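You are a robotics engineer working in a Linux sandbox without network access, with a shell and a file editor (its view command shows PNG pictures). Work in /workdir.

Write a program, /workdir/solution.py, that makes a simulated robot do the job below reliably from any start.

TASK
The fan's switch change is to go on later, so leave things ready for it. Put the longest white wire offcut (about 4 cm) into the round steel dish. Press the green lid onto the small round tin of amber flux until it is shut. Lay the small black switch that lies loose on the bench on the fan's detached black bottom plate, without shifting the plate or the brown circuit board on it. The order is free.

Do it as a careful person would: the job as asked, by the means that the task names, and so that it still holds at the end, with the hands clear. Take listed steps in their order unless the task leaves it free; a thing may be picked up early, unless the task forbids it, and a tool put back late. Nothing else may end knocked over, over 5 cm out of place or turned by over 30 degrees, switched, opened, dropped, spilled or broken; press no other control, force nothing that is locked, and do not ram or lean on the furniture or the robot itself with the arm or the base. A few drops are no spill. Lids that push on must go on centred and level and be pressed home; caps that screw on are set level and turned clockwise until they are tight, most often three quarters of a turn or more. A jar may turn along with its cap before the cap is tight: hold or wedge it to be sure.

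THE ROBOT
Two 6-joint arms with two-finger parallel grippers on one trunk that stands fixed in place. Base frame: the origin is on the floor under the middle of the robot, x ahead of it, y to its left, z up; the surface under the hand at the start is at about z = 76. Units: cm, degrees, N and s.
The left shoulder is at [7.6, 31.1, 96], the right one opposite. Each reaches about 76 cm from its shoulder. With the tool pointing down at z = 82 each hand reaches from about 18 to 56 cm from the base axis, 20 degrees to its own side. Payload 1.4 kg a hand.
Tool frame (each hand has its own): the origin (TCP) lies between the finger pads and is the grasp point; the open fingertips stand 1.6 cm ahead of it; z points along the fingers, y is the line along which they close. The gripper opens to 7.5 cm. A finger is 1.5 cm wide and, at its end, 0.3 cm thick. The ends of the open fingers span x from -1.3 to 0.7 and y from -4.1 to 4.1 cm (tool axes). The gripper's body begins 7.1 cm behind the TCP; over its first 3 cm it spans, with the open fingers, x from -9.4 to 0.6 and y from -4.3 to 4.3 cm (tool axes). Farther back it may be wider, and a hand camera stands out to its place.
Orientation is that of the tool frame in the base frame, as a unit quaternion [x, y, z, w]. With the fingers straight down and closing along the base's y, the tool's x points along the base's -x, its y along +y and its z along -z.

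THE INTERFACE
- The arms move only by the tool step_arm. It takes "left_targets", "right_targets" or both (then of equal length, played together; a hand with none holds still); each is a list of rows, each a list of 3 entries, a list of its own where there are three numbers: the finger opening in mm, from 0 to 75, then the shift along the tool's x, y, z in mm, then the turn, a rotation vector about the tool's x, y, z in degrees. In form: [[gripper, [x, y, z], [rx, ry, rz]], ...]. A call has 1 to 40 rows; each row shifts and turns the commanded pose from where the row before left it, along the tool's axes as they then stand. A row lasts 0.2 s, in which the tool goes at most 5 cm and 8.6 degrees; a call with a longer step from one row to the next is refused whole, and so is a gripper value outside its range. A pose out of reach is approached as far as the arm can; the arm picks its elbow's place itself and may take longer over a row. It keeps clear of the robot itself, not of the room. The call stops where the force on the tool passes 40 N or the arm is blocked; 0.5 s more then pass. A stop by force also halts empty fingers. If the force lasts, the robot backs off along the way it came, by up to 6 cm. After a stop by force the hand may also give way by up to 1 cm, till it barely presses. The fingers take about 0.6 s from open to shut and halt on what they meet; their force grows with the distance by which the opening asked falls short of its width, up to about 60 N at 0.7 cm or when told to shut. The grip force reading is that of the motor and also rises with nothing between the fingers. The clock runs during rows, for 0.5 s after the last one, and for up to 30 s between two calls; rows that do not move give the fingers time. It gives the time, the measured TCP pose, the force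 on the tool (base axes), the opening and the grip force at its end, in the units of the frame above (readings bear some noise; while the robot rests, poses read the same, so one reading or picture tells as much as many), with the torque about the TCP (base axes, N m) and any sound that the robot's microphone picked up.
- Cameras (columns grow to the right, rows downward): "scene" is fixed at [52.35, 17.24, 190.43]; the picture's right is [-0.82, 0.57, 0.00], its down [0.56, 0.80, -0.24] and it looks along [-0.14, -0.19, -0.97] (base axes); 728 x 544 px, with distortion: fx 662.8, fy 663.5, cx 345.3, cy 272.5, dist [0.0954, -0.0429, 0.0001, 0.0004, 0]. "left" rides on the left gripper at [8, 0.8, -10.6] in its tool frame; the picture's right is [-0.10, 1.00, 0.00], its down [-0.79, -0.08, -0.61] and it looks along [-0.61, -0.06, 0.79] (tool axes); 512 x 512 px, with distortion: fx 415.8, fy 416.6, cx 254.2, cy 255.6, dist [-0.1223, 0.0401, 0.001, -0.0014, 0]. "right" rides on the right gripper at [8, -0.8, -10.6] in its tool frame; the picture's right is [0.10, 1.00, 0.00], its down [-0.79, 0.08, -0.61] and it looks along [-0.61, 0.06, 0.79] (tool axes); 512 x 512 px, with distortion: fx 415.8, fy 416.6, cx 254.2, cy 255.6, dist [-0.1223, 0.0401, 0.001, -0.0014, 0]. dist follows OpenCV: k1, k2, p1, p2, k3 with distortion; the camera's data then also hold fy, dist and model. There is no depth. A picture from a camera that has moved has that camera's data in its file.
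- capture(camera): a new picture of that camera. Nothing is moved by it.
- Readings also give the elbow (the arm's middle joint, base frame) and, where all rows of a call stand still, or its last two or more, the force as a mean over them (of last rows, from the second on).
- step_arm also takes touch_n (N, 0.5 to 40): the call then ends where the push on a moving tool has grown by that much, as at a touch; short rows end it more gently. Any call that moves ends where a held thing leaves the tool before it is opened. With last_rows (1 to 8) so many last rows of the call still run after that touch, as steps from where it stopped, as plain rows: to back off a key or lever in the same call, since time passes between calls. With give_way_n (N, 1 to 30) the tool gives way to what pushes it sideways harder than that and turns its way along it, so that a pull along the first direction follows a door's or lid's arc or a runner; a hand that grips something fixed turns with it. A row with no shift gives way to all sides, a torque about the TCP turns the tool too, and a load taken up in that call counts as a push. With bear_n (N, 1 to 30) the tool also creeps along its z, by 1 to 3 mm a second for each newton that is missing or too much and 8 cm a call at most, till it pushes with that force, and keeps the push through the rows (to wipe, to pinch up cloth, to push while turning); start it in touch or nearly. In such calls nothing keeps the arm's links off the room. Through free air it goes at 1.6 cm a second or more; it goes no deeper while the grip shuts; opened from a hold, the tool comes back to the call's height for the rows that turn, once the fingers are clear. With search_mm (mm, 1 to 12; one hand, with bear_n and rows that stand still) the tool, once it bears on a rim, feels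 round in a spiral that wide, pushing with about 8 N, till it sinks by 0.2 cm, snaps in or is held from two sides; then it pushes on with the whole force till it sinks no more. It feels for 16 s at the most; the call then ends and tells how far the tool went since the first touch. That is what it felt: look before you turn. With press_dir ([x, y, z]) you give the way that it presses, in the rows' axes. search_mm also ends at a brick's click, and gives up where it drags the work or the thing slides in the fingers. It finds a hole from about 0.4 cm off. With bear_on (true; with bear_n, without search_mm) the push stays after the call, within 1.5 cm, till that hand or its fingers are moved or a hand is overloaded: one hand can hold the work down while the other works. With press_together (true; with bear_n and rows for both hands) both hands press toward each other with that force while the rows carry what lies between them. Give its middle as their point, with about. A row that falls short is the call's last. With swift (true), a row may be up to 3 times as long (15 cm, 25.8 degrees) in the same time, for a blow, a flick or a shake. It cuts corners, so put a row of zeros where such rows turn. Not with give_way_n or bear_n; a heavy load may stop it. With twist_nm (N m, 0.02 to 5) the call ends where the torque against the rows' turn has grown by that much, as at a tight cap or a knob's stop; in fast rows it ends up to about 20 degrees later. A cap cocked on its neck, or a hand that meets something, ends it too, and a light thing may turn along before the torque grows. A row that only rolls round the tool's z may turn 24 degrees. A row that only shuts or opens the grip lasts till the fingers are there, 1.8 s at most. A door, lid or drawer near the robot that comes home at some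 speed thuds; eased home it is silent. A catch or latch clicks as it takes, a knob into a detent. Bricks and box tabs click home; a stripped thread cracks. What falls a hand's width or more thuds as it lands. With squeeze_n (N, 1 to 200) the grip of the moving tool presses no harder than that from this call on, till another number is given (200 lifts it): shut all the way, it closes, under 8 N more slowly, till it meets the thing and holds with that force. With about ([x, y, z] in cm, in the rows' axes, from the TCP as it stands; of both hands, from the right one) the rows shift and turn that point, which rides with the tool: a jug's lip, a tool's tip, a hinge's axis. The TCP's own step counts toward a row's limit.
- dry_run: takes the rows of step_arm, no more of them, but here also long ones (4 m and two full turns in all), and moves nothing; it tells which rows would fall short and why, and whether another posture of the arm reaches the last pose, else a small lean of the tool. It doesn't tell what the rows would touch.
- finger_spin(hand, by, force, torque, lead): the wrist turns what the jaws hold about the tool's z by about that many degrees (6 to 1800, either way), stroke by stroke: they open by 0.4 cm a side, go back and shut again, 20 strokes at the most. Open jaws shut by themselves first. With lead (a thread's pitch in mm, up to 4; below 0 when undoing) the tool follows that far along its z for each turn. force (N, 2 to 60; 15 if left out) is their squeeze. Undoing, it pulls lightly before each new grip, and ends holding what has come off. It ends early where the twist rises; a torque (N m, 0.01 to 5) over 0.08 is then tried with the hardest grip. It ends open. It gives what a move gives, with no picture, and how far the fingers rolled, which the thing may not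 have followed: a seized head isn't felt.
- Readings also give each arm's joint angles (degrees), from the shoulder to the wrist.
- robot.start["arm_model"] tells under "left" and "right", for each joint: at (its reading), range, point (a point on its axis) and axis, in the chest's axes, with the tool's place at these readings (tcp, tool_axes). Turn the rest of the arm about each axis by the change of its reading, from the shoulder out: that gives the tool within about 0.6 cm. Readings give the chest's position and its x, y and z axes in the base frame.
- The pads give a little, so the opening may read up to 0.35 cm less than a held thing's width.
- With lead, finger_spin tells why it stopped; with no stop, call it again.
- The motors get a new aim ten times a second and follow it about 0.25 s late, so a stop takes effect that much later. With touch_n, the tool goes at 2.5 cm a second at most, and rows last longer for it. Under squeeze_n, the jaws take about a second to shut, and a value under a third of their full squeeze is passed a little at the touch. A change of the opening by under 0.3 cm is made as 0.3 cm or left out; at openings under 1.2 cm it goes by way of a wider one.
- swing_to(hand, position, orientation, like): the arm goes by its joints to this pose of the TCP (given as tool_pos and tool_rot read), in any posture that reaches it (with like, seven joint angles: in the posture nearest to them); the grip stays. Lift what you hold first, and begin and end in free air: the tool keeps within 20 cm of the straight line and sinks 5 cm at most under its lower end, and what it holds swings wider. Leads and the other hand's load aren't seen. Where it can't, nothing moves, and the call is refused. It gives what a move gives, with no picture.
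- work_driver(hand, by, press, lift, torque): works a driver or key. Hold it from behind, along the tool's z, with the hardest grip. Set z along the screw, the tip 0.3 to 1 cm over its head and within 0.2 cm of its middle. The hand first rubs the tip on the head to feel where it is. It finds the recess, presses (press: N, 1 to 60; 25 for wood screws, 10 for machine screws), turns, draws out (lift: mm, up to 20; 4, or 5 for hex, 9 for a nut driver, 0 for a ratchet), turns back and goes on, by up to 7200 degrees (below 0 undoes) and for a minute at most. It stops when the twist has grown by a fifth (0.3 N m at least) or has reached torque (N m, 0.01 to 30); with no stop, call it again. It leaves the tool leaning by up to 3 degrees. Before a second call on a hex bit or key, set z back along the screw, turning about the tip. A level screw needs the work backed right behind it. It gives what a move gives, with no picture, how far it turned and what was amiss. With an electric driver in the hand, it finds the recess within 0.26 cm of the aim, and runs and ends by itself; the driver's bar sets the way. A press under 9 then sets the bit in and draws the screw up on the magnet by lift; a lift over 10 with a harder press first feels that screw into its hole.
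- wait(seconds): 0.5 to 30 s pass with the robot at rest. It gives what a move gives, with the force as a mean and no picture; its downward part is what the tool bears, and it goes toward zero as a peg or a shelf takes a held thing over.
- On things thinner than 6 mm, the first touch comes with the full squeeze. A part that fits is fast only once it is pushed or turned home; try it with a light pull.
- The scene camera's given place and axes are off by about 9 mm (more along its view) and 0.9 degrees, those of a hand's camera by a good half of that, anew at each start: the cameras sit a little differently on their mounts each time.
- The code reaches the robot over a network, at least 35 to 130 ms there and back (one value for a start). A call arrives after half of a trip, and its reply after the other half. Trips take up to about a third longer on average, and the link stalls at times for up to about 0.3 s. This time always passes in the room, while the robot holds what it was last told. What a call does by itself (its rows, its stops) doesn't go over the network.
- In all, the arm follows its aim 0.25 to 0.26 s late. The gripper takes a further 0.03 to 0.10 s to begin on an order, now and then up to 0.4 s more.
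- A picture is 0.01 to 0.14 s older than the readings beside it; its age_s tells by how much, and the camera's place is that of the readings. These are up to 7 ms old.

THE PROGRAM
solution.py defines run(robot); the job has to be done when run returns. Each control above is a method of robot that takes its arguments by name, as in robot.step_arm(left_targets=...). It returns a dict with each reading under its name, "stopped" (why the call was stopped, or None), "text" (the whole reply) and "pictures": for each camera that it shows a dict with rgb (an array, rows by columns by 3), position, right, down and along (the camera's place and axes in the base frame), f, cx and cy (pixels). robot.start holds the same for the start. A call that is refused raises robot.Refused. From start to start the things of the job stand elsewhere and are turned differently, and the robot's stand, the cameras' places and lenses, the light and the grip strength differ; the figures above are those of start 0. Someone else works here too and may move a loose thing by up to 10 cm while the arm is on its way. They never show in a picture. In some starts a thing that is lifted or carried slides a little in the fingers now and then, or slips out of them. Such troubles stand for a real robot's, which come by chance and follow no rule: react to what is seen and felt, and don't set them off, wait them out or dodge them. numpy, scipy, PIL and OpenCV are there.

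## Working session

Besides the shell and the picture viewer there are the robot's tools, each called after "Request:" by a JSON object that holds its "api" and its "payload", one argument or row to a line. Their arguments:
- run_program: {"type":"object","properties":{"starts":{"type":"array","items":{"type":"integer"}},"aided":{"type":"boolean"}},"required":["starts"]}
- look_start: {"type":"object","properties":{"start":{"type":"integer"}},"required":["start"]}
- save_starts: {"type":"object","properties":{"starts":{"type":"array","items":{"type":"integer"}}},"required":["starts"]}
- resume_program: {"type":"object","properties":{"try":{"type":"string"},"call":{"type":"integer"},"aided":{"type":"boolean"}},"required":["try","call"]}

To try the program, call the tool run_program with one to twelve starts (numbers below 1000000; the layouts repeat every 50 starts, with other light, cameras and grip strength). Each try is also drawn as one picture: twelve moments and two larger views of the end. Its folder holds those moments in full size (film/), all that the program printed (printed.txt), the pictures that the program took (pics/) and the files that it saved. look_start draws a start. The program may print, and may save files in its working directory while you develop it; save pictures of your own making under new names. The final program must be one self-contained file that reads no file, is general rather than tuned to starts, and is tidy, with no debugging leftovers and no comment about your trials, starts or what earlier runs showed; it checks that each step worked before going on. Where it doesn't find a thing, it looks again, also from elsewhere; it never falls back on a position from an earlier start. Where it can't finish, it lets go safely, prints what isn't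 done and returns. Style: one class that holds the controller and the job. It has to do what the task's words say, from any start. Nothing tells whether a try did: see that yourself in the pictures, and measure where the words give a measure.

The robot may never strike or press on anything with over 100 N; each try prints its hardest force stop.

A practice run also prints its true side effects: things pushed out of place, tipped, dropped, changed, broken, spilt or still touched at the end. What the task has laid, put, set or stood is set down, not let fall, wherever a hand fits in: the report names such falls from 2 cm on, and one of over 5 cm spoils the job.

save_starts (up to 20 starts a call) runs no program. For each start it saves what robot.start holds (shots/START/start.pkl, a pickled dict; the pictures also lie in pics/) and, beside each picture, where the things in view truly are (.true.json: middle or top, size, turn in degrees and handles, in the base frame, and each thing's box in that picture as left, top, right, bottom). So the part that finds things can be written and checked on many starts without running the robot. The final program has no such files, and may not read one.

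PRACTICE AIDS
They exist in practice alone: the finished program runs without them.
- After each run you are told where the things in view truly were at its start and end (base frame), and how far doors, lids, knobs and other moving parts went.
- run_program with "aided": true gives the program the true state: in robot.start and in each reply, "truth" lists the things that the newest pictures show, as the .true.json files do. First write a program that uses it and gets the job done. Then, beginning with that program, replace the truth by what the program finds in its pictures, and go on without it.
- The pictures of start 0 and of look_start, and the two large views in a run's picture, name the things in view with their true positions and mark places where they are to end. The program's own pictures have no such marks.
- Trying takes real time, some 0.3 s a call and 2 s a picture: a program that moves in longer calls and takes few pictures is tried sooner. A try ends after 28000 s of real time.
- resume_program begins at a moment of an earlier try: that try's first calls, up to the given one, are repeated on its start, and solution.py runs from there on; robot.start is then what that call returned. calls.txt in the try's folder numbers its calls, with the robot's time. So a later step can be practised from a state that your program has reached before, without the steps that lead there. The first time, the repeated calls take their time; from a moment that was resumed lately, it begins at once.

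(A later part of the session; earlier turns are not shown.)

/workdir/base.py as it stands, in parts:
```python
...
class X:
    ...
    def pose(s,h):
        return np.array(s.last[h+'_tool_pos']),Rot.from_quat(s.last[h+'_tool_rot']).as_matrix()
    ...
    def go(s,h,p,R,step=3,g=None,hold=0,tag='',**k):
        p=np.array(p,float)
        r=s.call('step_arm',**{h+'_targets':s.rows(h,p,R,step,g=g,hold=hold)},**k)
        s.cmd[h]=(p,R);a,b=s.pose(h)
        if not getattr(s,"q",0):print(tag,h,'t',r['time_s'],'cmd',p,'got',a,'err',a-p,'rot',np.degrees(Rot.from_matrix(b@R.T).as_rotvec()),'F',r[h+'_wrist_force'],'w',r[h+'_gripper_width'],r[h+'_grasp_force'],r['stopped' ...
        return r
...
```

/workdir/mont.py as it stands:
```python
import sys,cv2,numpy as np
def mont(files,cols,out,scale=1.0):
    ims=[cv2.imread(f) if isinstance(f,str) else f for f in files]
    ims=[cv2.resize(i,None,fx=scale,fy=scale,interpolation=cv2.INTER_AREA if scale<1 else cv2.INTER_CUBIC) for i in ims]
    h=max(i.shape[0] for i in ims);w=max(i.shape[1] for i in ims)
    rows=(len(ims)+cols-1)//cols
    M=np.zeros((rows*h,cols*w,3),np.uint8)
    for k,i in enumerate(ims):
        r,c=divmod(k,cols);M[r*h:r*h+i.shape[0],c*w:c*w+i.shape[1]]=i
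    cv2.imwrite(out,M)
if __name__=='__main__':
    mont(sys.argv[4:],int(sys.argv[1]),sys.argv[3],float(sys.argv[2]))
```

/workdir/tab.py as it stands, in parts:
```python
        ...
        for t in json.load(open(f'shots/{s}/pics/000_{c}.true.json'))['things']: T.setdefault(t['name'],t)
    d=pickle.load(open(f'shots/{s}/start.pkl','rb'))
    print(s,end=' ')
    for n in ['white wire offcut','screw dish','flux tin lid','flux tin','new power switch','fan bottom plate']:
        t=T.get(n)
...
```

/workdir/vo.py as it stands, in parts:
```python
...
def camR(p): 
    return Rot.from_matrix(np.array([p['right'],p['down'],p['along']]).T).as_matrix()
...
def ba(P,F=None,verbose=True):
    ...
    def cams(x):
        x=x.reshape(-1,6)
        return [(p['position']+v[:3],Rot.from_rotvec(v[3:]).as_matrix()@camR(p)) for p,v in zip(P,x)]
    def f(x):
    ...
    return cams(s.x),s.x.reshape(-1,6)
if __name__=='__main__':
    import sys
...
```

View /workdir/v/a.png

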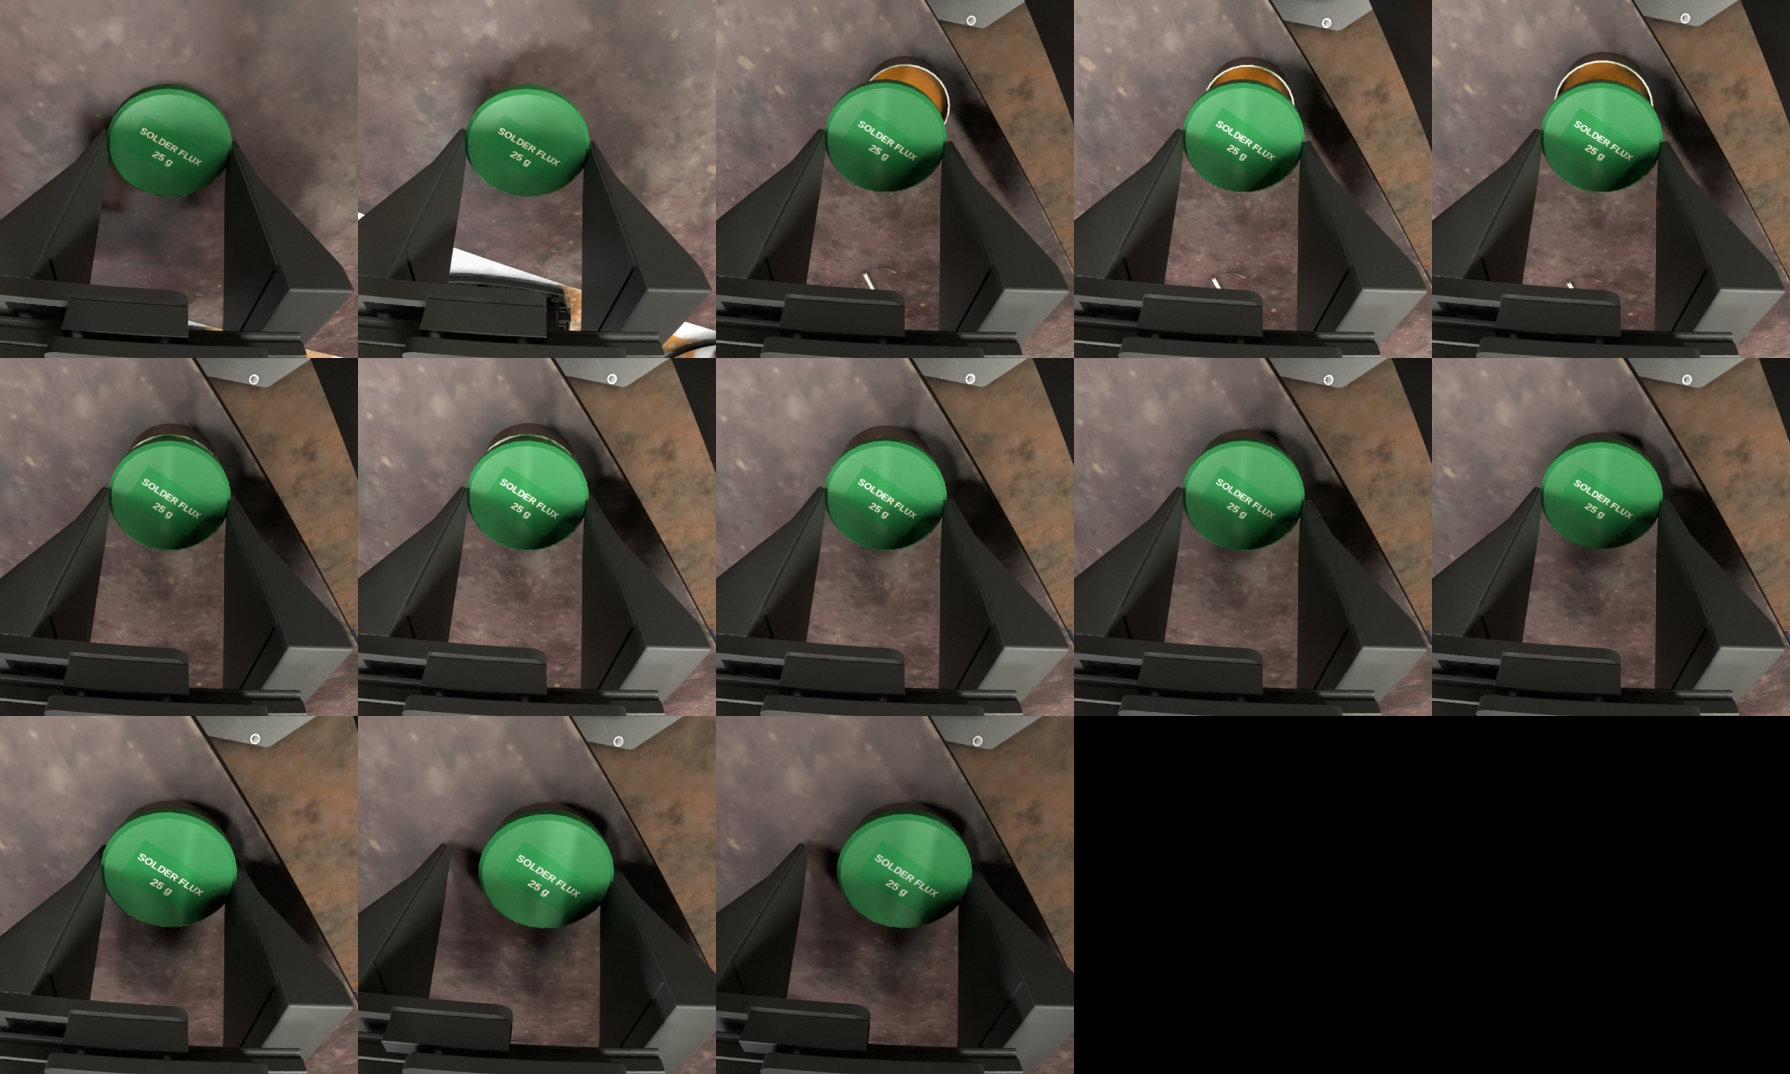

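```bash
cd /workdir
cat > ortho.py <<'E'
import numpy as np,cv2,json,pickle
from vo import *
from mont import mont
def proj(p,c,R,X):
    q=(np.asarray(X,float).reshape(-1,3)-c)@R
    x,y=q[:,0]/q[:,2],q[:,1]/q[:,2];k1,k2,p1,p2,k3=p['dist'];r=x*x+y*y;s=1+r*(k1+r*(k2+r*k3))
    return np.c_[p['f']*(x*s+2*p1*x*y+p2*(r+2*x*x))+p['cx'],p['fy']*(y*s+p1*(r+2*y*y)+2*p2*x*y)+p['cy']]
def truecam(s):
    d=pickle.load(open(f'shots/{s}/start.pkl','rb'));p=d['pictures']['scene']
    T=json.load(open(f'shots/{s}/pics/000_scene.true.json'))['things']
    X=[];U=[]
    for t in T:
        if 'box' in t and ('size' in t or 'handles' in t) and t['name']!='fan bottom plate':
            b=t['box'];X.append(t['centre']);U.append([(b[0]+b[2])/2,(b[1]+b[3])/2])
    def f(x):return np.r_[(proj(p,p['position']+x[:3],Rot.from_rotvec(x[3:]).as_matrix()@camR(p),X)-U).ravel(),x*[.5,.5,.5,30,30,30]]
    r=least_squares(f,np.zeros(6),loss='soft_l1');x=r.x
    off=[np.array(t['centre'])-[60.4,-11.4,78.7] for t in T if t['name']=='fan bottom plate']
    return p,p['position']+x[:3],Rot.from_rotvec(x[3:]).as_matrix()@camR(p),off[0] if off else None,x,np.median(abs(r.fun[:-6]))
if __name__=='__main__':
    C=[truecam(s) for s in range(40)]
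    print(np.std([c[4] for c in C],0)*[1,1,1,57,57,57],np.mean([c[5] for c in C]))
    out=[]
    for z in [76.2,77.2,78.5,79.7]:
        xs=np.arange(76,46,-.04);ys=np.arange(4,-26,-.04);G=np.stack(np.meshgrid(xs,ys,[z],indexing='ij'),-1).reshape(-1,3);L=[]
        for p,c,R,off,_,_ in C:
            if off is None:continue
            uv=proj(p,c,R,G+off).reshape(len(xs),len(ys),2).astype(np.float32)
            L.append(cv2.remap(p['rgb'],uv,None,cv2.INTER_CUBIC))
        m=np.median(L,0);m=(255*(m/255)**.6).astype(np.uint8)[...,::-1].copy()
        for v in range(50,76,5):cv2.putText(m,str(v),(0,int((76-v)/.04)),0,.5,(0,0,255));cv2.line(m,(0,int((76-v)/.04)),(750,int((76-v)/.04)),(0,200,255),1)
        for v in range(-25,4,5):cv2.putText(m,str(v),(int((4-v)/.04),12),0,.5,(0,0,255));cv2.line(m,(int((4-v)/.04),0),(int((4-v)/.04),750),(0,200,255),1)
        out.append(m)
    mont(out,2,'v/a.png')
E
python3 ortho.py; python3 - <<'E'
import pickle
log=pickle.load(open('/workdir/runs/006_start0/log.pkl','rb'))
for n,k,r in log:
    if k.get('bear_n',0)>=20: print(r['text'][-300:],[x for x in r if not x.startswith('right')])
E
```

```text
[0.72 0.78 1.11 0.67 0.61 0.53] 0.47854199117952056
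rasp_force: 12.8
right_joint angles: [60.5, 44.5, 0.0, 90.3, 44.5, 89.7, 15.6]
right_elbow: [16.1, -12.21, 114.8]
right joints allow a turn about the tool's z of: [0.0, -50.0]
chest position: [-0.0, 0.0, 95.99]
chest axes: [[1.0, 0.0, 0.0001], [0.0, 1.0, 0.0001], [-0.0001, -0.0001, 1.0]]
heard: snap ['stopped', 'text', 'time_s', 'left_tool_pos', 'left_tool_rot', 'left_wrist_force', 'left_mean force', 'left_torque', 'left_gripper_width', 'left_grasp_force', 'left_joint angles', 'left_elbow', 'chest position', 'chest axes', 'heard', 'truth', 'pictures']
 reach, approached as far as the arm can: row 1 (row 1: the arm would meet the robot's body; short by 0.0 cm and 0.0 degrees)
right joints allow a turn about the tool's z of: [0.0, -50.0]
chest position: [-0.0, 0.0, 95.99]
chest axes: [[1.0, 0.0, 0.0001], [0.0, 1.0, 0.0001], [-0.0001, -0.0001, 1.0]] ['stopped', 'text', 'time_s', 'left_tool_pos', 'left_tool_rot', 'left_wrist_force', 'left_torque', 'left_gripper_width', 'left_grasp_force', 'left_joint angles', 'left_elbow', 'chest position', 'chest axes', 'truth', 'pictures']
```

View /workdir/v/a.png

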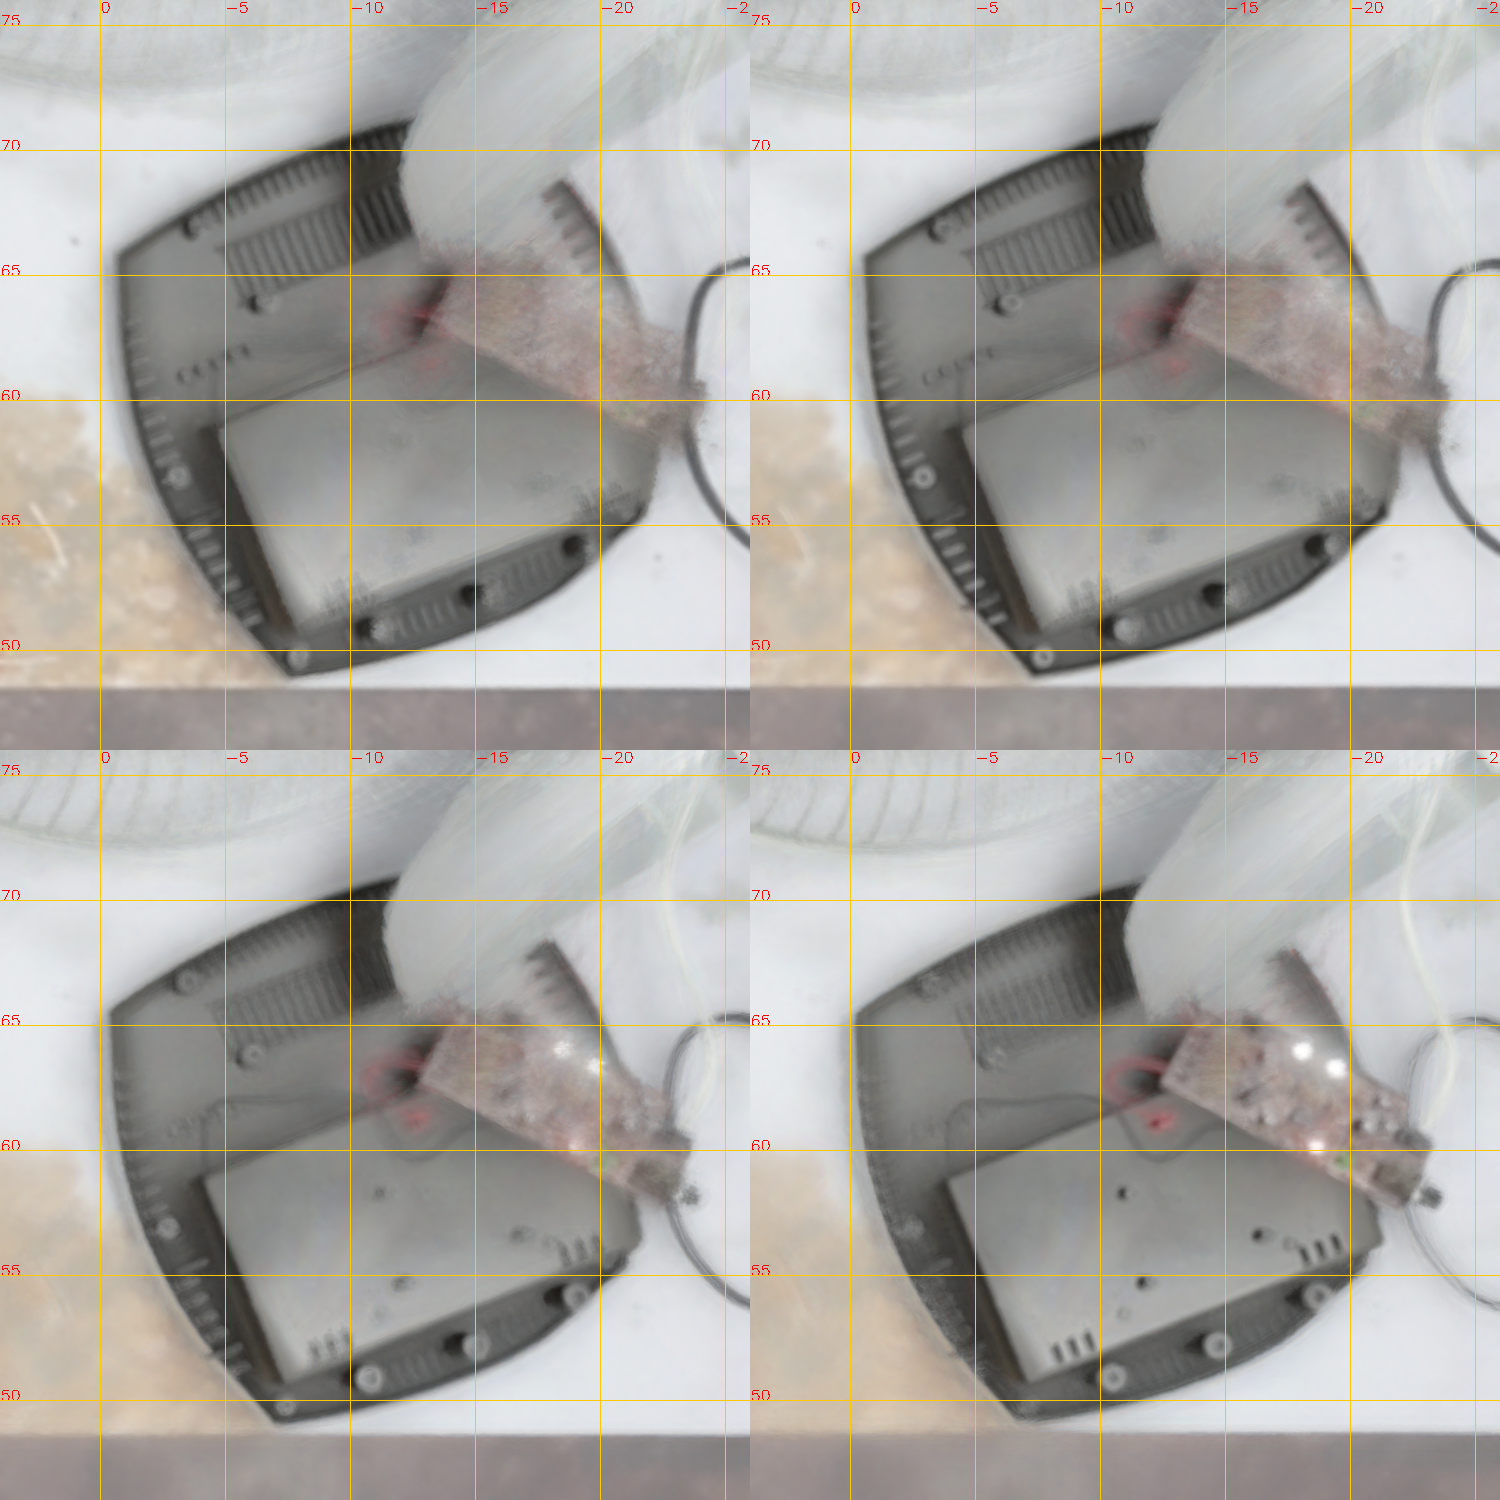

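```bash
cd /workdir
python3 - <<'E'
import cv2,numpy as np
from mont import mont
L=[]
for f,(u,v) in [('runs/003_start0/pics/000_right.png',(123,182)),('runs/003_start0/pics/000_right.png',(359,205)),('runs/003_start0/pics/004_right.png',(242,192)),('shots/0/pics/000_left.png',(149,207)),('shots/0/pics/000_left.png',(380,187)),('shots/23/pics/000_right.png',(123,205))]:
    if '003' in f and '000' in f:f='shots/0/pics/000_right.png'
    im=cv2.imread(f)[v-15:v+65,u-40:u+40];im=(255*(im/255)**.6).astype(np.uint8)
    im=cv2.resize(im,None,fx=6,fy=6,interpolation=cv2.INTER_CUBIC)
    for k in range(0,480,60):im[k,::3]=(0,200,255);im[::3,k]=(0,200,255)
    L.append(im)
mont(L,3,'v/a.png')
E
```

```text
(no output)
```

View /workdir/v/a.png

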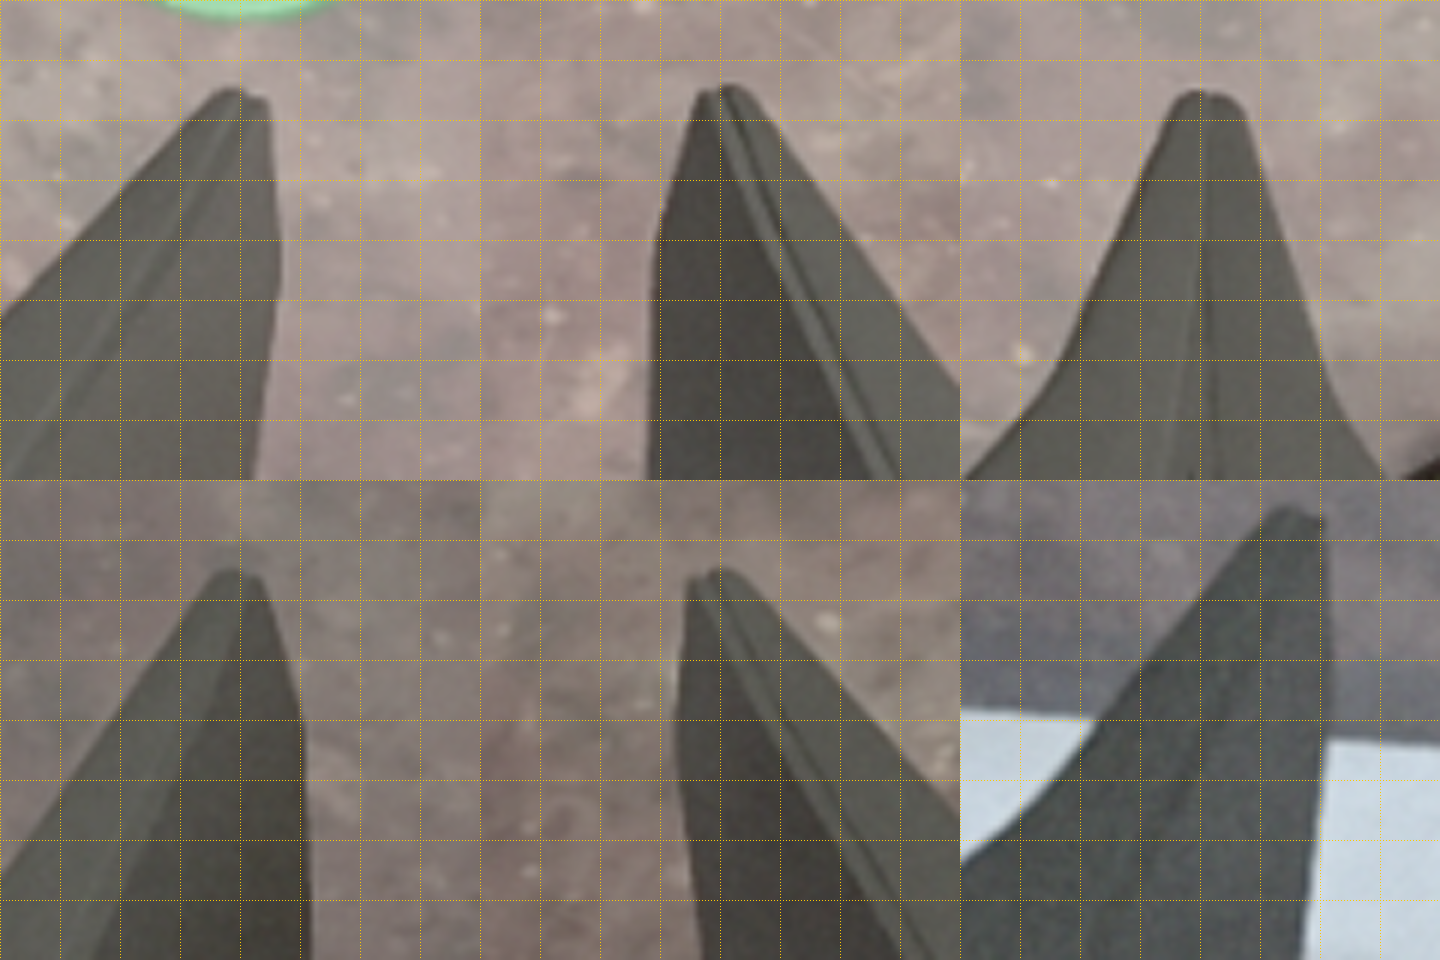

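```bash
cd /workdir; mkdir -p src; cat > src/geo.py <<'E'
def unit(v):
    v = np.asarray(v, float)
    return v / np.linalg.norm(v, axis=-1, keepdims=True)


def turn(rotvec):
    return Rotation.from_rotvec(rotvec).as_matrix()


def turn_between(start, end):
    """Rotation vector (base axes) that takes one orientation to another."""
    return Rotation.from_matrix(end @ start.T).as_rotvec()


def tool_axes(yaw, tilt=0.0):
    """Fingers down, leaning by `tilt` toward the heading `yaw`; the camera is behind them."""
    return Rotation.from_euler("ZY", [yaw, -tilt], degrees=True).as_matrix() @ np.diag([-1.0, 1.0, -1.0])


def wrap(degrees):
    return (degrees + 180.0) % 360.0 - 180.0


def heading(v):
    return float(np.degrees(np.arctan2(v[1], v[0])))


def along(degrees):
    return np.array([np.cos(np.radians(degrees)), np.sin(np.radians(degrees)), 0.0])


def polyline(corners, spacing):
    """Points spread over a polyline, and the line's direction at each."""
    points, tangents = [], []
    corners = np.asarray(corners, float)
    for a, b in zip(corners[:-1], corners[1:]):
        n = max(1, int(round(np.linalg.norm(b - a) / spacing)))
        points.append(a + np.outer((np.arange(n) + 0.5) / n, b - a))
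        tangents.append(np.tile(unit(b - a), (n, 1)))
    return np.vstack(points), np.vstack(tangents)


def make_view(picture):
    """A picture with its lens and pose. `hidden` marks pixels that show the robot."""
    axes = np.column_stack([picture["right"], picture["down"], picture["along"]])
    rgb = np.asarray(picture["rgb"], np.float32)
    lens = np.array([[picture["f"], 0, picture["cx"]], [0, picture.get("fy", picture["f"]), picture["cy"]], [0, 0, 1]])
    return SimpleNamespace(rgb=rgb, grey=rgb.mean(axis=2), lens=lens,
                           dist=np.array(picture.get("dist", [0] * 5), float),
                           place=np.array(picture["position"], float),
                           axes=Rotation.from_matrix(axes).as_matrix(),
                           hidden=np.zeros(rgb.shape[:2], np.float32))


def project(view, points):
    q = (np.asarray(points, float) - view.place) @ view.axes
    depth = np.maximum(q[..., 2], 1e-3)
    x, y = np.clip(q[..., 0] / depth, -2, 2), np.clip(q[..., 1] / depth, -2, 2)
    k1, k2, p1, p2, k3 = view.dist
    r2 = np.minimum(x * x + y * y, 1.2)
    gain = 1 + r2 * (k1 + r2 * (k2 + r2 * k3))
    u = x * gain + 2 * p1 * x * y + p2 * (r2 + 2 * x * x)
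    v = y * gain + 2 * p2 * x * y + p1 * (r2 + 2 * y * y)
    return np.stack([u, v], axis=-1) * np.diag(view.lens)[:2] + view.lens[:2, 2]


def back_project(view, pixels, z):
    """Where the rays through these pixels meet the level plane at height z."""
    xy = cv2.undistortPoints(np.asarray(pixels, float).reshape(-1, 1, 2), view.lens, view.dist).reshape(-1, 2)
    rays = np.column_stack([xy, np.ones(len(xy))]) @ view.axes.T
    return view.place + rays * ((z - view.place[2]) / np.minimum(rays[:, 2], -1e-3))[:, None]


def sample(image, pixels, outside=None):
    pixels = np.asarray(pixels, np.float32)
    grid = pixels if pixels.ndim == 3 else pixels.reshape(1, -1, 2)
    border = cv2.BORDER_REPLICATE if outside is None else cv2.BORDER_CONSTANT
    values = cv2.remap(image, grid, None, cv2.INTER_LINEAR, borderMode=border, borderValue=outside or 0)
    return values.reshape(pixels.shape[:-1] + image.shape[2:])


def in_sight(view, pixels):
    return sample(view.hidden, pixels, outside=1.0) < 0.01


def edge_pixels(view, points, tangents):
    """Pixels of an outline, and its normals in the picture (to the right of its course)."""
    pixels = project(view, points)
    course = unit(project(view, points + 0.01 * tangents) - pixels + 1e-12)
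    return pixels, np.stack([-course[..., 1], course[..., 0]], axis=-1)


def edge_strength(image, pixels, normals, gap=1.5):
    return sample(image, pixels + gap * normals) - sample(image, pixels - gap * normals)


def fit_outline(view, image, outline, guess, leeway, reaches, least, ridge=False):
    """Fit a model's outline to the steps (or bright lines) of an image.

    `outline(x)` gives pixels and normals that point to the brighter side; `leeway` is how far
    each parameter may stray from `guess`. Gives the parameters, and for each outline point
    whether it is in sight and whether an edge of at least `least` was found on it.
    """
    guess = np.asarray(guess, float)
    x = guess.copy()
    for reach in reaches:
        pixels, normals = outline(x)
        steps = np.arange(-reach, reach + 0.01, 0.5)
        probes = pixels[:, None] + steps[None, :, None] * normals[:, None]
        side = normals[:, None]
        if ridge:
            response = sample(image, probes) - 0.5 * (sample(image, probes + 2.5 * side)
                                                      + sample(image, probes - 2.5 * side))
        else:
            response = edge_strength(image, probes, side, 1.0)
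        best = np.argmax(response * (1 - 0.4 * (steps / reach) ** 2), axis=1).clip(1, len(steps) - 2)
        before, peak, after = (response[np.arange(len(best)), best + k] for k in (-1, 0, 1))
        shift = steps[best] + np.clip(0.25 * (after - before) / np.maximum(2 * peak - before - after, 1e-6), -0.5, 0.5)
        found = pixels + shift[:, None] * normals
        seen = in_sight(view, found)
        used = seen & (peak > least)
        if used.sum() < 8:
            return x, seen, np.zeros_like(seen)
        scale = max(0.6, reach / 5)
        for _ in range(4):
            def misfit(p):
                return ((outline(p)[0] - found) * normals).sum(axis=1)
            error = misfit(x)
            slopes = np.column_stack([(misfit(x + 1e-3 * d) - error) * 1e3 for d in np.diag(leeway)])
            weighted = slopes.T * (used / (scale ** 2 + error ** 2))
            x = x - leeway * np.linalg.solve(weighted @ slopes + np.eye(len(x)), weighted @ error + (x - guess) / leeway)
    return x, seen, used & (np.abs(misfit(x)) < 1.2)
E
cat > src/head.py <<'E'
from types import SimpleNamespace

import cv2
import numpy as np
from scipy.spatial.transform import Rotation
E
cat > fing.py <<'E'
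exec(open('src/head.py').read());exec(open('src/geo.py').read())
import pickle,copy
from scipy.optimize import least_squares
np.set_printoptions(precision=2,suppress=True,linewidth=200)
D=[]
for s in range(40):
    d=pickle.load(open(f'shots/{s}/start.pkl','rb'))
    for h in ['right','left']:
        v=make_view(d['pictures'][h]);R=Rotation.from_quat(d[h+'_tool_rot']).as_matrix()
        v.place=np.array([7.96,-0.77,-10.65]) if h=='right' else np.array([7.96,0.77,-10.55]);v.axes=R.T@v.axes
        v.L=cv2.GaussianBlur(np.log(v.grey+10),(0,0),.8);v.w=7.5;D.append(v)
def bp(v,uv,ax,val):
    xy=cv2.undistortPoints(np.array(uv,float).reshape(1,1,2),v.lens,v.dist).ravel();r=v.axes@np.r_[xy,1];return v.place+r*(val-v.place[ax])/r[ax]
v=D[0]
V=np.array([bp(v,(346,400),1,3.75),bp(v,(348,232),1,3.75),bp(v,(355.5,206),2,1.6),bp(v,(363,205),2,1.6),bp(v,(396,256),0,0.6),bp(v,(480,355),0,0.6)])-[0,3.75,0]
print(V)
N=[14,8,2,12,12]
def outline(v,x,V):
    u=copy.copy(v);u.place=v.place+x[:3];u.axes=turn(x[3:])@v.axes
    P=np.vstack([a+np.outer((np.arange(n)+.5)/n,b-a) for a,b,n in zip(V[:-1],V[1:],N)])+[0,v.w/2,0];T=np.vstack([np.tile(unit(b-a),(n,1)) for a,b,n in zip(V[:-1],V[1:],N)])
    m=np.array([1,-1,1]);return edge_pixels(u,np.vstack([P,P*m]),np.vstack([-T,T*m]))
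def fit(v,V):
    g=np.arange(-1.6,1.61,.2);G=np.stack(np.meshgrid(g,g,g),-1).reshape(-1,3)
    P,T=polyline(V+[0,v.w/2,0],.5);m=np.array([1,-1,1]);P=np.vstack([P,P*m]);T=np.vstack([-T,T*m])
    a,n=edge_pixels(v,P[None]-G[:,None],T[None]);sc=np.clip(edge_strength(v.L,a,n,4),-.3,.3).mean(1)
    x0=np.r_[G[sc.argmax()],0,0,0]
    return fit_outline(v,v.L,lambda x:outline(v,x,V),x0,np.array([.5,.5,.5,.009,.009,.009]),[8,4,2],.04)
for it in range(4):
    Xs=[];obs=[]
    for v in D:
        x,seen,ok=fit(v,V);Xs.append(x)
        a,n=outline(v,x,V);st=np.arange(-6,6.01,.25);r=edge_strength(v.L,a[:,None]+st[None,:,None]*n[:,None],n[:,None],1.0)
        obs.append((a+st[r.argmax(1)][:,None]*n,n,r.max(1)>.06,ok.mean()))
    Xs=np.array(Xs);print('mean',Xs.mean(0)*[1,1,1,57,57,57],'sd',Xs.std(0)*[1,1,1,57,57,57],'ok',np.sort([o[3] for o in obs])[[0,1,2,5,40]])
    Xs-=Xs.mean(0);V0=V.copy()
    from scipy.sparse import lil_matrix
    def f(p):
        W=p[:18].reshape(6,3);X=p[18:].reshape(-1,6)
        return np.r_[np.concatenate([np.r_[((outline(v,x,W)[0]-o[0])*o[1]).sum(1)*o[2],x/[1,1,1,.018,.018,.018]] for v,x,o in zip(D,X,obs)]),(W-V0).ravel()/.3,W[:3,1]*30,(W[2:4,2]-1.6)*30]
    S=lil_matrix((len(D)*102+23,18+6*len(D)));S[:,:18]=1
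    for i in range(len(D)):S[i*102:i*102+102,18+6*i:24+6*i]=1
    r=least_squares(f,np.r_[V.ravel(),Xs.ravel()],jac_sparsity=S,loss='soft_l1',max_nfev=15,x_scale='jac');V=r.x[:18].reshape(6,3);print(V.round(2).tolist(),np.median(abs(r.fun)))
print(np.c_[Xs[::2,:3],Xs[1::2,:3]][:8])
E
time python3 fing.py
```

```text
[[-4.62 -0.   -2.31]
 [-0.73 -0.    2.57]
 [ 1.   -0.32  1.6 ]
 [ 1.06 -0.07  1.6 ]
 [ 0.6   0.65 -0.58]
 [ 0.6   1.79 -4.4 ]]
mean [-0.52 -0.    0.71 -0.03  2.02 -0.03] sd [0.44 0.32 0.47 0.6  0.53 0.63] ok [0.55 0.56 0.6  0.61 0.69]
[[-4.29, 0.11, -2.87], [-0.67, -0.03, 1.55], [0.51, -0.0, 1.69], [0.61, 0.24, 1.67], [0.73, 0.65, -1.14], [0.73, 1.69, -3.4]] 0.20183270192682215
mean [ 0.18  0.01  0.21  0.   -0.9  -0.02] sd [0.41 0.29 0.47 0.33 0.3  0.3 ] ok [0.8  0.82 0.83 0.89 0.95]
[[-4.21, 0.1, -2.76], [-0.68, -0.05, 1.44], [0.49, -0.02, 1.61], [0.6, 0.22, 1.59], [0.7, 0.65, -1.28], [0.95, 2.74, -6.71]] 0.20824175340159085
mean [ 0.04 -0.    0.1  -0.03 -0.42 -0.04] sd [0.4  0.28 0.46 0.33 0.3  0.31] ok [0.78 0.78 0.79 0.82 0.88]
[[-4.12, 0.09, -2.73], [-0.7, -0.04, 1.46], [0.49, -0.01, 1.62], [0.61, 0.22, 1.58], [0.66, 0.67, -1.19], [1.18, 2.6, -7.23]] 0.20926208786659195
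mean [-0.01 -0.    0.02 -0.03 -0.05 -0.05] sd [0.39 0.27 0.47 0.36 0.34 0.31] ok [0.79 0.8  0.81 0.81 0.86]
[[-4.11, 0.08, -2.72], [-0.66, -0.06, 1.42], [0.51, -0.02, 1.62], [0.63, 0.21, 1.59], [0.72, 0.65, -1.26], [1.1, 3.39, -8.81]] 0.2087556138441921
[[-0.7   0.5   0.42 -0.42 -0.43  0.1 ]
 [-0.59 -0.16  0.83  0.04 -0.27  0.21]
 [ 0.36 -0.39 -0.9   0.07  0.16  0.26]
 [ 0.42  0.15 -0.38  0.43 -0.06  0.38]
 [ 0.13  0.19  0.05  0.39 -0.1  -0.67]
 [ 0.12 -0.04 -0.73 -0.43 -0.34  0.4 ]
 [ 0.22  0.43 -0.41 -0.24 -0.08 -0.48]
 [ 0.2   0.31  0.51 -0.03  0.11 -0.34]]
real	0m41.171s
user	0m38.278s
sys	0m3.558s
```

```bash
cd /workdir; cat > src/const.py <<'E'

BENCH_Z = 76.0
UP = np.array([0.0, 0.0, 1.0])

# The outline of one finger as a hand camera sees it (tool axes, y from the finger's inner face).
FINGER = np.array([[-3.6, 0.06, -2.1], [-0.66, -0.04, 1.45], [0.5, 0.0, 1.6],
                   [0.62, 0.21, 1.59], [0.72, 0.65, -1.25], [0.85, 1.7, -4.0]])
TIP = np.array([-0.1, 0.0, 1.6])
MIRROR = np.array([1.0, -1.0, 1.0])

# The lid's profile (radius, height over its lower edge), and the tin's rim.
LID_PROFILE = np.array([[2.9, 0.0], [2.9, 0.6], [2.74, 0.8]])
RIM_RADIUS, RIM_HEIGHT = 2.65, 1.8

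E
cat > src/vis1.py <<'E'


def moved_view(view, shift, rotvec=(0.0, 0.0, 0.0)):
    return SimpleNamespace(**{**vars(view), "place": view.place + shift, "axes": turn(rotvec) @ view.axes})


def log_grey(view, blur=0.8):
    return cv2.GaussianBlur(np.log(view.grey + 10), (0, 0), blur)


def fit_camera_mount(view, opening):
    """Correct a hand camera's pose (given in tool axes) by the fingers that it sees."""
    points, tangents = polyline(FINGER + [0, opening / 2, 0], 0.2)
    points, tangents = np.vstack([points, points * MIRROR]), np.vstack([-tangents, tangents * MIRROR])
    image = log_grey(view)
    span = np.arange(-1.8, 1.81, 0.2)
    shifts = np.stack(np.meshgrid(span, span, span), axis=-1).reshape(-1, 3)
    pixels, normals = edge_pixels(view, points[None, ::2] - shifts[:, None], tangents[None, ::2])
    shift = shifts[np.clip(edge_strength(image, pixels, normals, 4), -0.3, 0.3).mean(axis=1).argmax()]
    x, _, on_edge = fit_outline(view, image, lambda p: edge_pixels(moved_view(view, p[:3], p[3:]), points, tangents),
                                np.r_[shift, 0, 0, 0], np.repeat([0.5, 0.006], 3), (8, 4, 2), 0.04)
    return moved_view(view, x[:3], x[3:]), on_edge.mean()


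def hide_gripper(view, position, axes, opening):
    outline = np.vstack([FINGER[0] + [-2.5, 0, -3], FINGER, FINGER[-1] + [0.1, 1.1, -1.5]]) + [0, opening / 2, 0]
    body = np.array([[0.7, -9, -4.2], [0.7, 0, -4.2], [0.7, 9, -4.2], [0.7, 9, -7], [0.7, -9, -7], [0.7, -9, -4.2]])
    for shape in (outline, outline * MIRROR, body):
        pixels = project(view, position + polyline(shape, 0.1)[0] @ axes.T).round().astype(np.int32)
        cv2.fillPoly(view.hidden, [pixels], 1.0)
        cv2.polylines(view.hidden, [pixels], True, 1.0, 5)
    view.hidden[int(0.85 * len(view.hidden)):] = 1.0


def circle(x, radius, height=0.0, count=96):
    """A circle round x[:3], tilted by x[3:5], and its direction (clockwise from above)."""
    angles = np.linspace(0, 2 * np.pi, count, endpoint=False)
    radial = np.column_stack([np.cos(angles), np.sin(angles), np.zeros(count)])
    axes = turn([x[3], x[4], 0.0])
    return x[:3] + (radius * radial + height * UP) @ axes.T, np.cross(radial, UP) @ axes.T


def normal_of(x):
    return turn([x[3], x[4], 0.0]) @ UP


def greenness(rgb):
    return (rgb[..., 1] - 0.5 * (rgb[..., 0] + rgb[..., 2])) / (rgb.sum(axis=-1) + 40)


def lid_outline(view, x):
    """The lid's silhouette: at each bearing, the outermost of its profile's circles."""
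    rings = [edge_pixels(view, *circle(x, radius, height)) for radius, height in LID_PROFILE]
    pixels, inward = np.array([ring[0] for ring in rings]), rings[1][1]
    outermost = (pixels * inward).sum(axis=2).argmin(axis=0)
    return pixels[outermost, np.arange(len(inward))], inward


def fit_lid(view, guess, leeway=(1.0, 1.0, 1.0, 0.08, 0.08)):
    """The lid's pose (middle of its lower edge, two tilts), and the share of its outline found."""
    image = greenness(cv2.GaussianBlur(view.rgb, (0, 0), 0.8))
    x, _, on_edge = fit_outline(view, image, lambda p: lid_outline(view, p), guess, np.array(leeway),
                                (16, 10, 5, 3, 2), 0.012)
    return x, on_edge.mean()


def fit_rim(view, guess, leeway=(1.0, 1.0, 1.0, 0.08, 0.08), reaches=(12, 8, 4, 2)):
    """The pose of the tin's bright rim, and the share of it found."""
    image = np.log(cv2.GaussianBlur(view.rgb[..., 1] + 2 * view.rgb[..., 2], (0, 0), 0.8) + 60)
    x, _, on_edge = fit_outline(view, image, lambda p: edge_pixels(view, *circle(p, RIM_RADIUS)), guess,
                                np.array(leeway), reaches, 0.06, ridge=True)
    return x, on_edge.mean()
E
cat > dev.py <<'E'
import pickle,json,glob,sys
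for f in ['head','const','geo','vis1']+[x for x in ['vis2','vis3'] if glob.glob(f'src/{x}.py')]: exec(compile(open(f'/workdir/src/{f}.py').read(),f,'exec'))
from mont import mont
np.set_printoptions(precision=2,suppress=True,linewidth=200)
def tool(r,h):return np.array(r[h+'_tool_pos']),Rotation.from_quat(r[h+'_tool_rot']).as_matrix()
def mount(d,h):
    v=make_view(d['pictures'][h]);p,R=tool(d,h);v.place=R.T@(v.place-p);v.axes=R.T@v.axes
    return fit_camera_mount(v,d[h+'_gripper_width'])
def hview(pic,r,h,m):
    v=make_view(pic);p,R=tool(r,h);v.place=p+R@m.place;v.axes=R@m.axes;hide_gripper(v,p,R,r[h+'_gripper_width']);return v
def views(run):
    log=pickle.load(open(glob.glob(f'runs/{run}*/log.pkl')[0],'rb'));d=log[0][2];M={h:mount(d,h)[0] for h in ['left','right']};last=dict(d)
    for n,k,r in log:
        last.update(r)
        if n=='capture' and k['camera']!='scene':
            h=k['camera'];v=hview(r['pictures'][h],last,h,M[h]);v.T={t['name']:t for t in r.get('truth',[])};v.p,v.R=tool(last,h);v.h=h;v.w=last[h+'_gripper_width'];v.q=np.array(last[h+'_joint angles']);yield v
def draw(v,*pts,s=2):
    im=v.rgb[...,::-1].copy();im[v.hidden>0]*=[1.5,1,1];im=cv2.resize(im.clip(0,255).astype(np.uint8),None,fx=s,fy=s,interpolation=cv2.INTER_CUBIC)
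    for P in pts:
        for u in np.reshape(P,(-1,2)):cv2.circle(im,(int((u[0]+.5)*s),int((u[1]+.5)*s)),1,(0,0,255),-1)
    return im
E
cat > t1.py <<'E'
from dev import *
q=[mount(pickle.load(open(f'shots/{s}/start.pkl','rb')),h)[1] for s in range(40) for h in ['left','right']];print(np.sort(q)[:8])
L=[]
for v in list(views('003'))[2:]+list(views('006'))[:11]:
    g=(greenness(cv2.GaussianBlur(v.rgb,(0,0),1))>.05).astype(np.uint8);n,l,st,c=cv2.connectedComponentsWithStats(g);k=1+st[1:,4].argmax()
    held=v.w<6.5;z=(v.p+v.R@TIP)[2] if held else 76
    x,ql=fit_lid(v,np.r_[back_project(v,c[k],z+.4)[0]-.4*UP,0,0])
    T=v.T['flux tin lid'];print('lid',x[:3],np.degrees(x[3:]),ql.round(2),'true',T['centre'],T['tilt'],'tool',v.R.T@(x[:3]-v.p),end=' ');P=[lid_outline(v,x)[0]]
    if held and v.p[1]>0:
        v.hidden[cv2.dilate((l==k).astype(np.uint8),np.ones((5,5)))>0]=1
        t0=np.array(v.T['flux tin']['centre'])-T['centre']+x[:3]+[0,0,1.3]
        y,qt=fit_rim(v,np.r_[t0,0,0]);print('rim',y[:3],np.degrees(y[3:]),qt.round(2),y[:3]-t0,end='');P.append(project(v,circle(y,RIM_RADIUS)[0]))
    print();L.append(draw(v,*P))
mont([L[0],L[3],L[8],L[10]],2,'v/a.png',.7)
E
python3 t1.py
```

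```text
[0.79 0.81 0.82 0.83 0.86 0.86 0.87 0.89]
lid [ 34.15 -18.75  75.78] [0.99 0.16] 1.0 true [33.8, -19.1, 76.4] 0 tool [-0.11  0.07 12.86] 
lid [ 34.03 -18.78  75.75] [ 0.77 -0.16] 1.0 true [33.8, -19.1, 76.4] 0 tool [0.08 0.11 6.95] 
lid [ 33.97 -18.77  75.77] [ 0.46 -0.45] 1.0 true [33.8, -19.1, 76.4] 0 tool [0.11 0.15 5.06] 
lid [ 33.83 -18.84  75.87] [1.43 0.47] 0.95 true [33.8, -19.1, 76.4] 0 tool [-0.01  0.19  1.85] 
lid [ 33.85 -18.8   75.81] [ 0.23 -0.39] 0.95 true [33.8, -19.1, 76.4] 0 tool [-0.16  0.23  4.06] 
lid [ 33.73 -18.77  75.8 ] [0.25 0.26] 0.94 true [33.8, -19.1, 76.4] 0 tool [0.   0.25 1.81] 
lid [ 33.89 -18.88  75.61] [-0.62 -2.58] 0.76 true [33.8, -19.2, 76.4] 0 tool [-0.1   0.01  1.99] 
lid [ 33.22 -19.15  80.75] [ 0.19 -1.03] 0.76 true [33.2, -19.5, 81.5] 1 tool [-0.11  0.03  2.04] 
lid [24.43  2.82 81.64] [ 1.04 -3.79] 0.82 true [24.8, 2.1, 82.1] 3 tool [-0.07  0.01  2.38] rim [23.74  3.62 78.02] [ 1.37 -0.8 ] 0.42 [-0.09  0.01  0.28]
lid [23.77  3.47 81.19] [ 0.25 -3.45] 0.75 true [24.2, 2.8, 81.6] 3 tool [-0.04  0.01  2.33] rim [23.7   3.68 77.83] [1.1  1.14] 0.33 [-0.07  0.11  0.04]
lid [23.92  3.95 80.2 ] [-0.6  -3.09] 0.67 true [24.4, 3.2, 80.5] 4 tool [-0.    0.02  2.25] rim [23.65  3.69 77.83] [1.22 0.84] 0.39 [-0.07  0.04 -0.07]
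lid [23.61  3.58 79.15] [-1.71 -1.42] 0.71 true [24.2, 2.9, 79.3] 3 tool [0.06 0.02 2.12] rim [23.61  3.58 78.05] [0. 0.] 0.0 [0. 0. 0.]
lid [23.66  3.64 78.96] [-2.17 -0.88] 0.71 true [24.2, 3.0, 79.1] 3 tool [0.07 0.02 2.09] rim [23.66  3.54 78.06] [0. 0.] 0.0 [0. 0. 0.]
lid [23.74  3.68 78.35] [ 0.43 -5.16] 0.74 true [24.2, 2.9, 78.7] 3 tool [-0.01  0.02  2.31] rim [23.74  3.68 77.85] [0. 0.] 0.0 [0. 0. 0.]
lid [23.66  3.61 78.12] [ 0.11 -5.07] 0.74 true [24.1, 2.9, 78.4] 3 tool [0.   0.03 2.29] rim [23.76  3.61 77.92] [0. 0.] 0.0 [0. 0. 0.]
```

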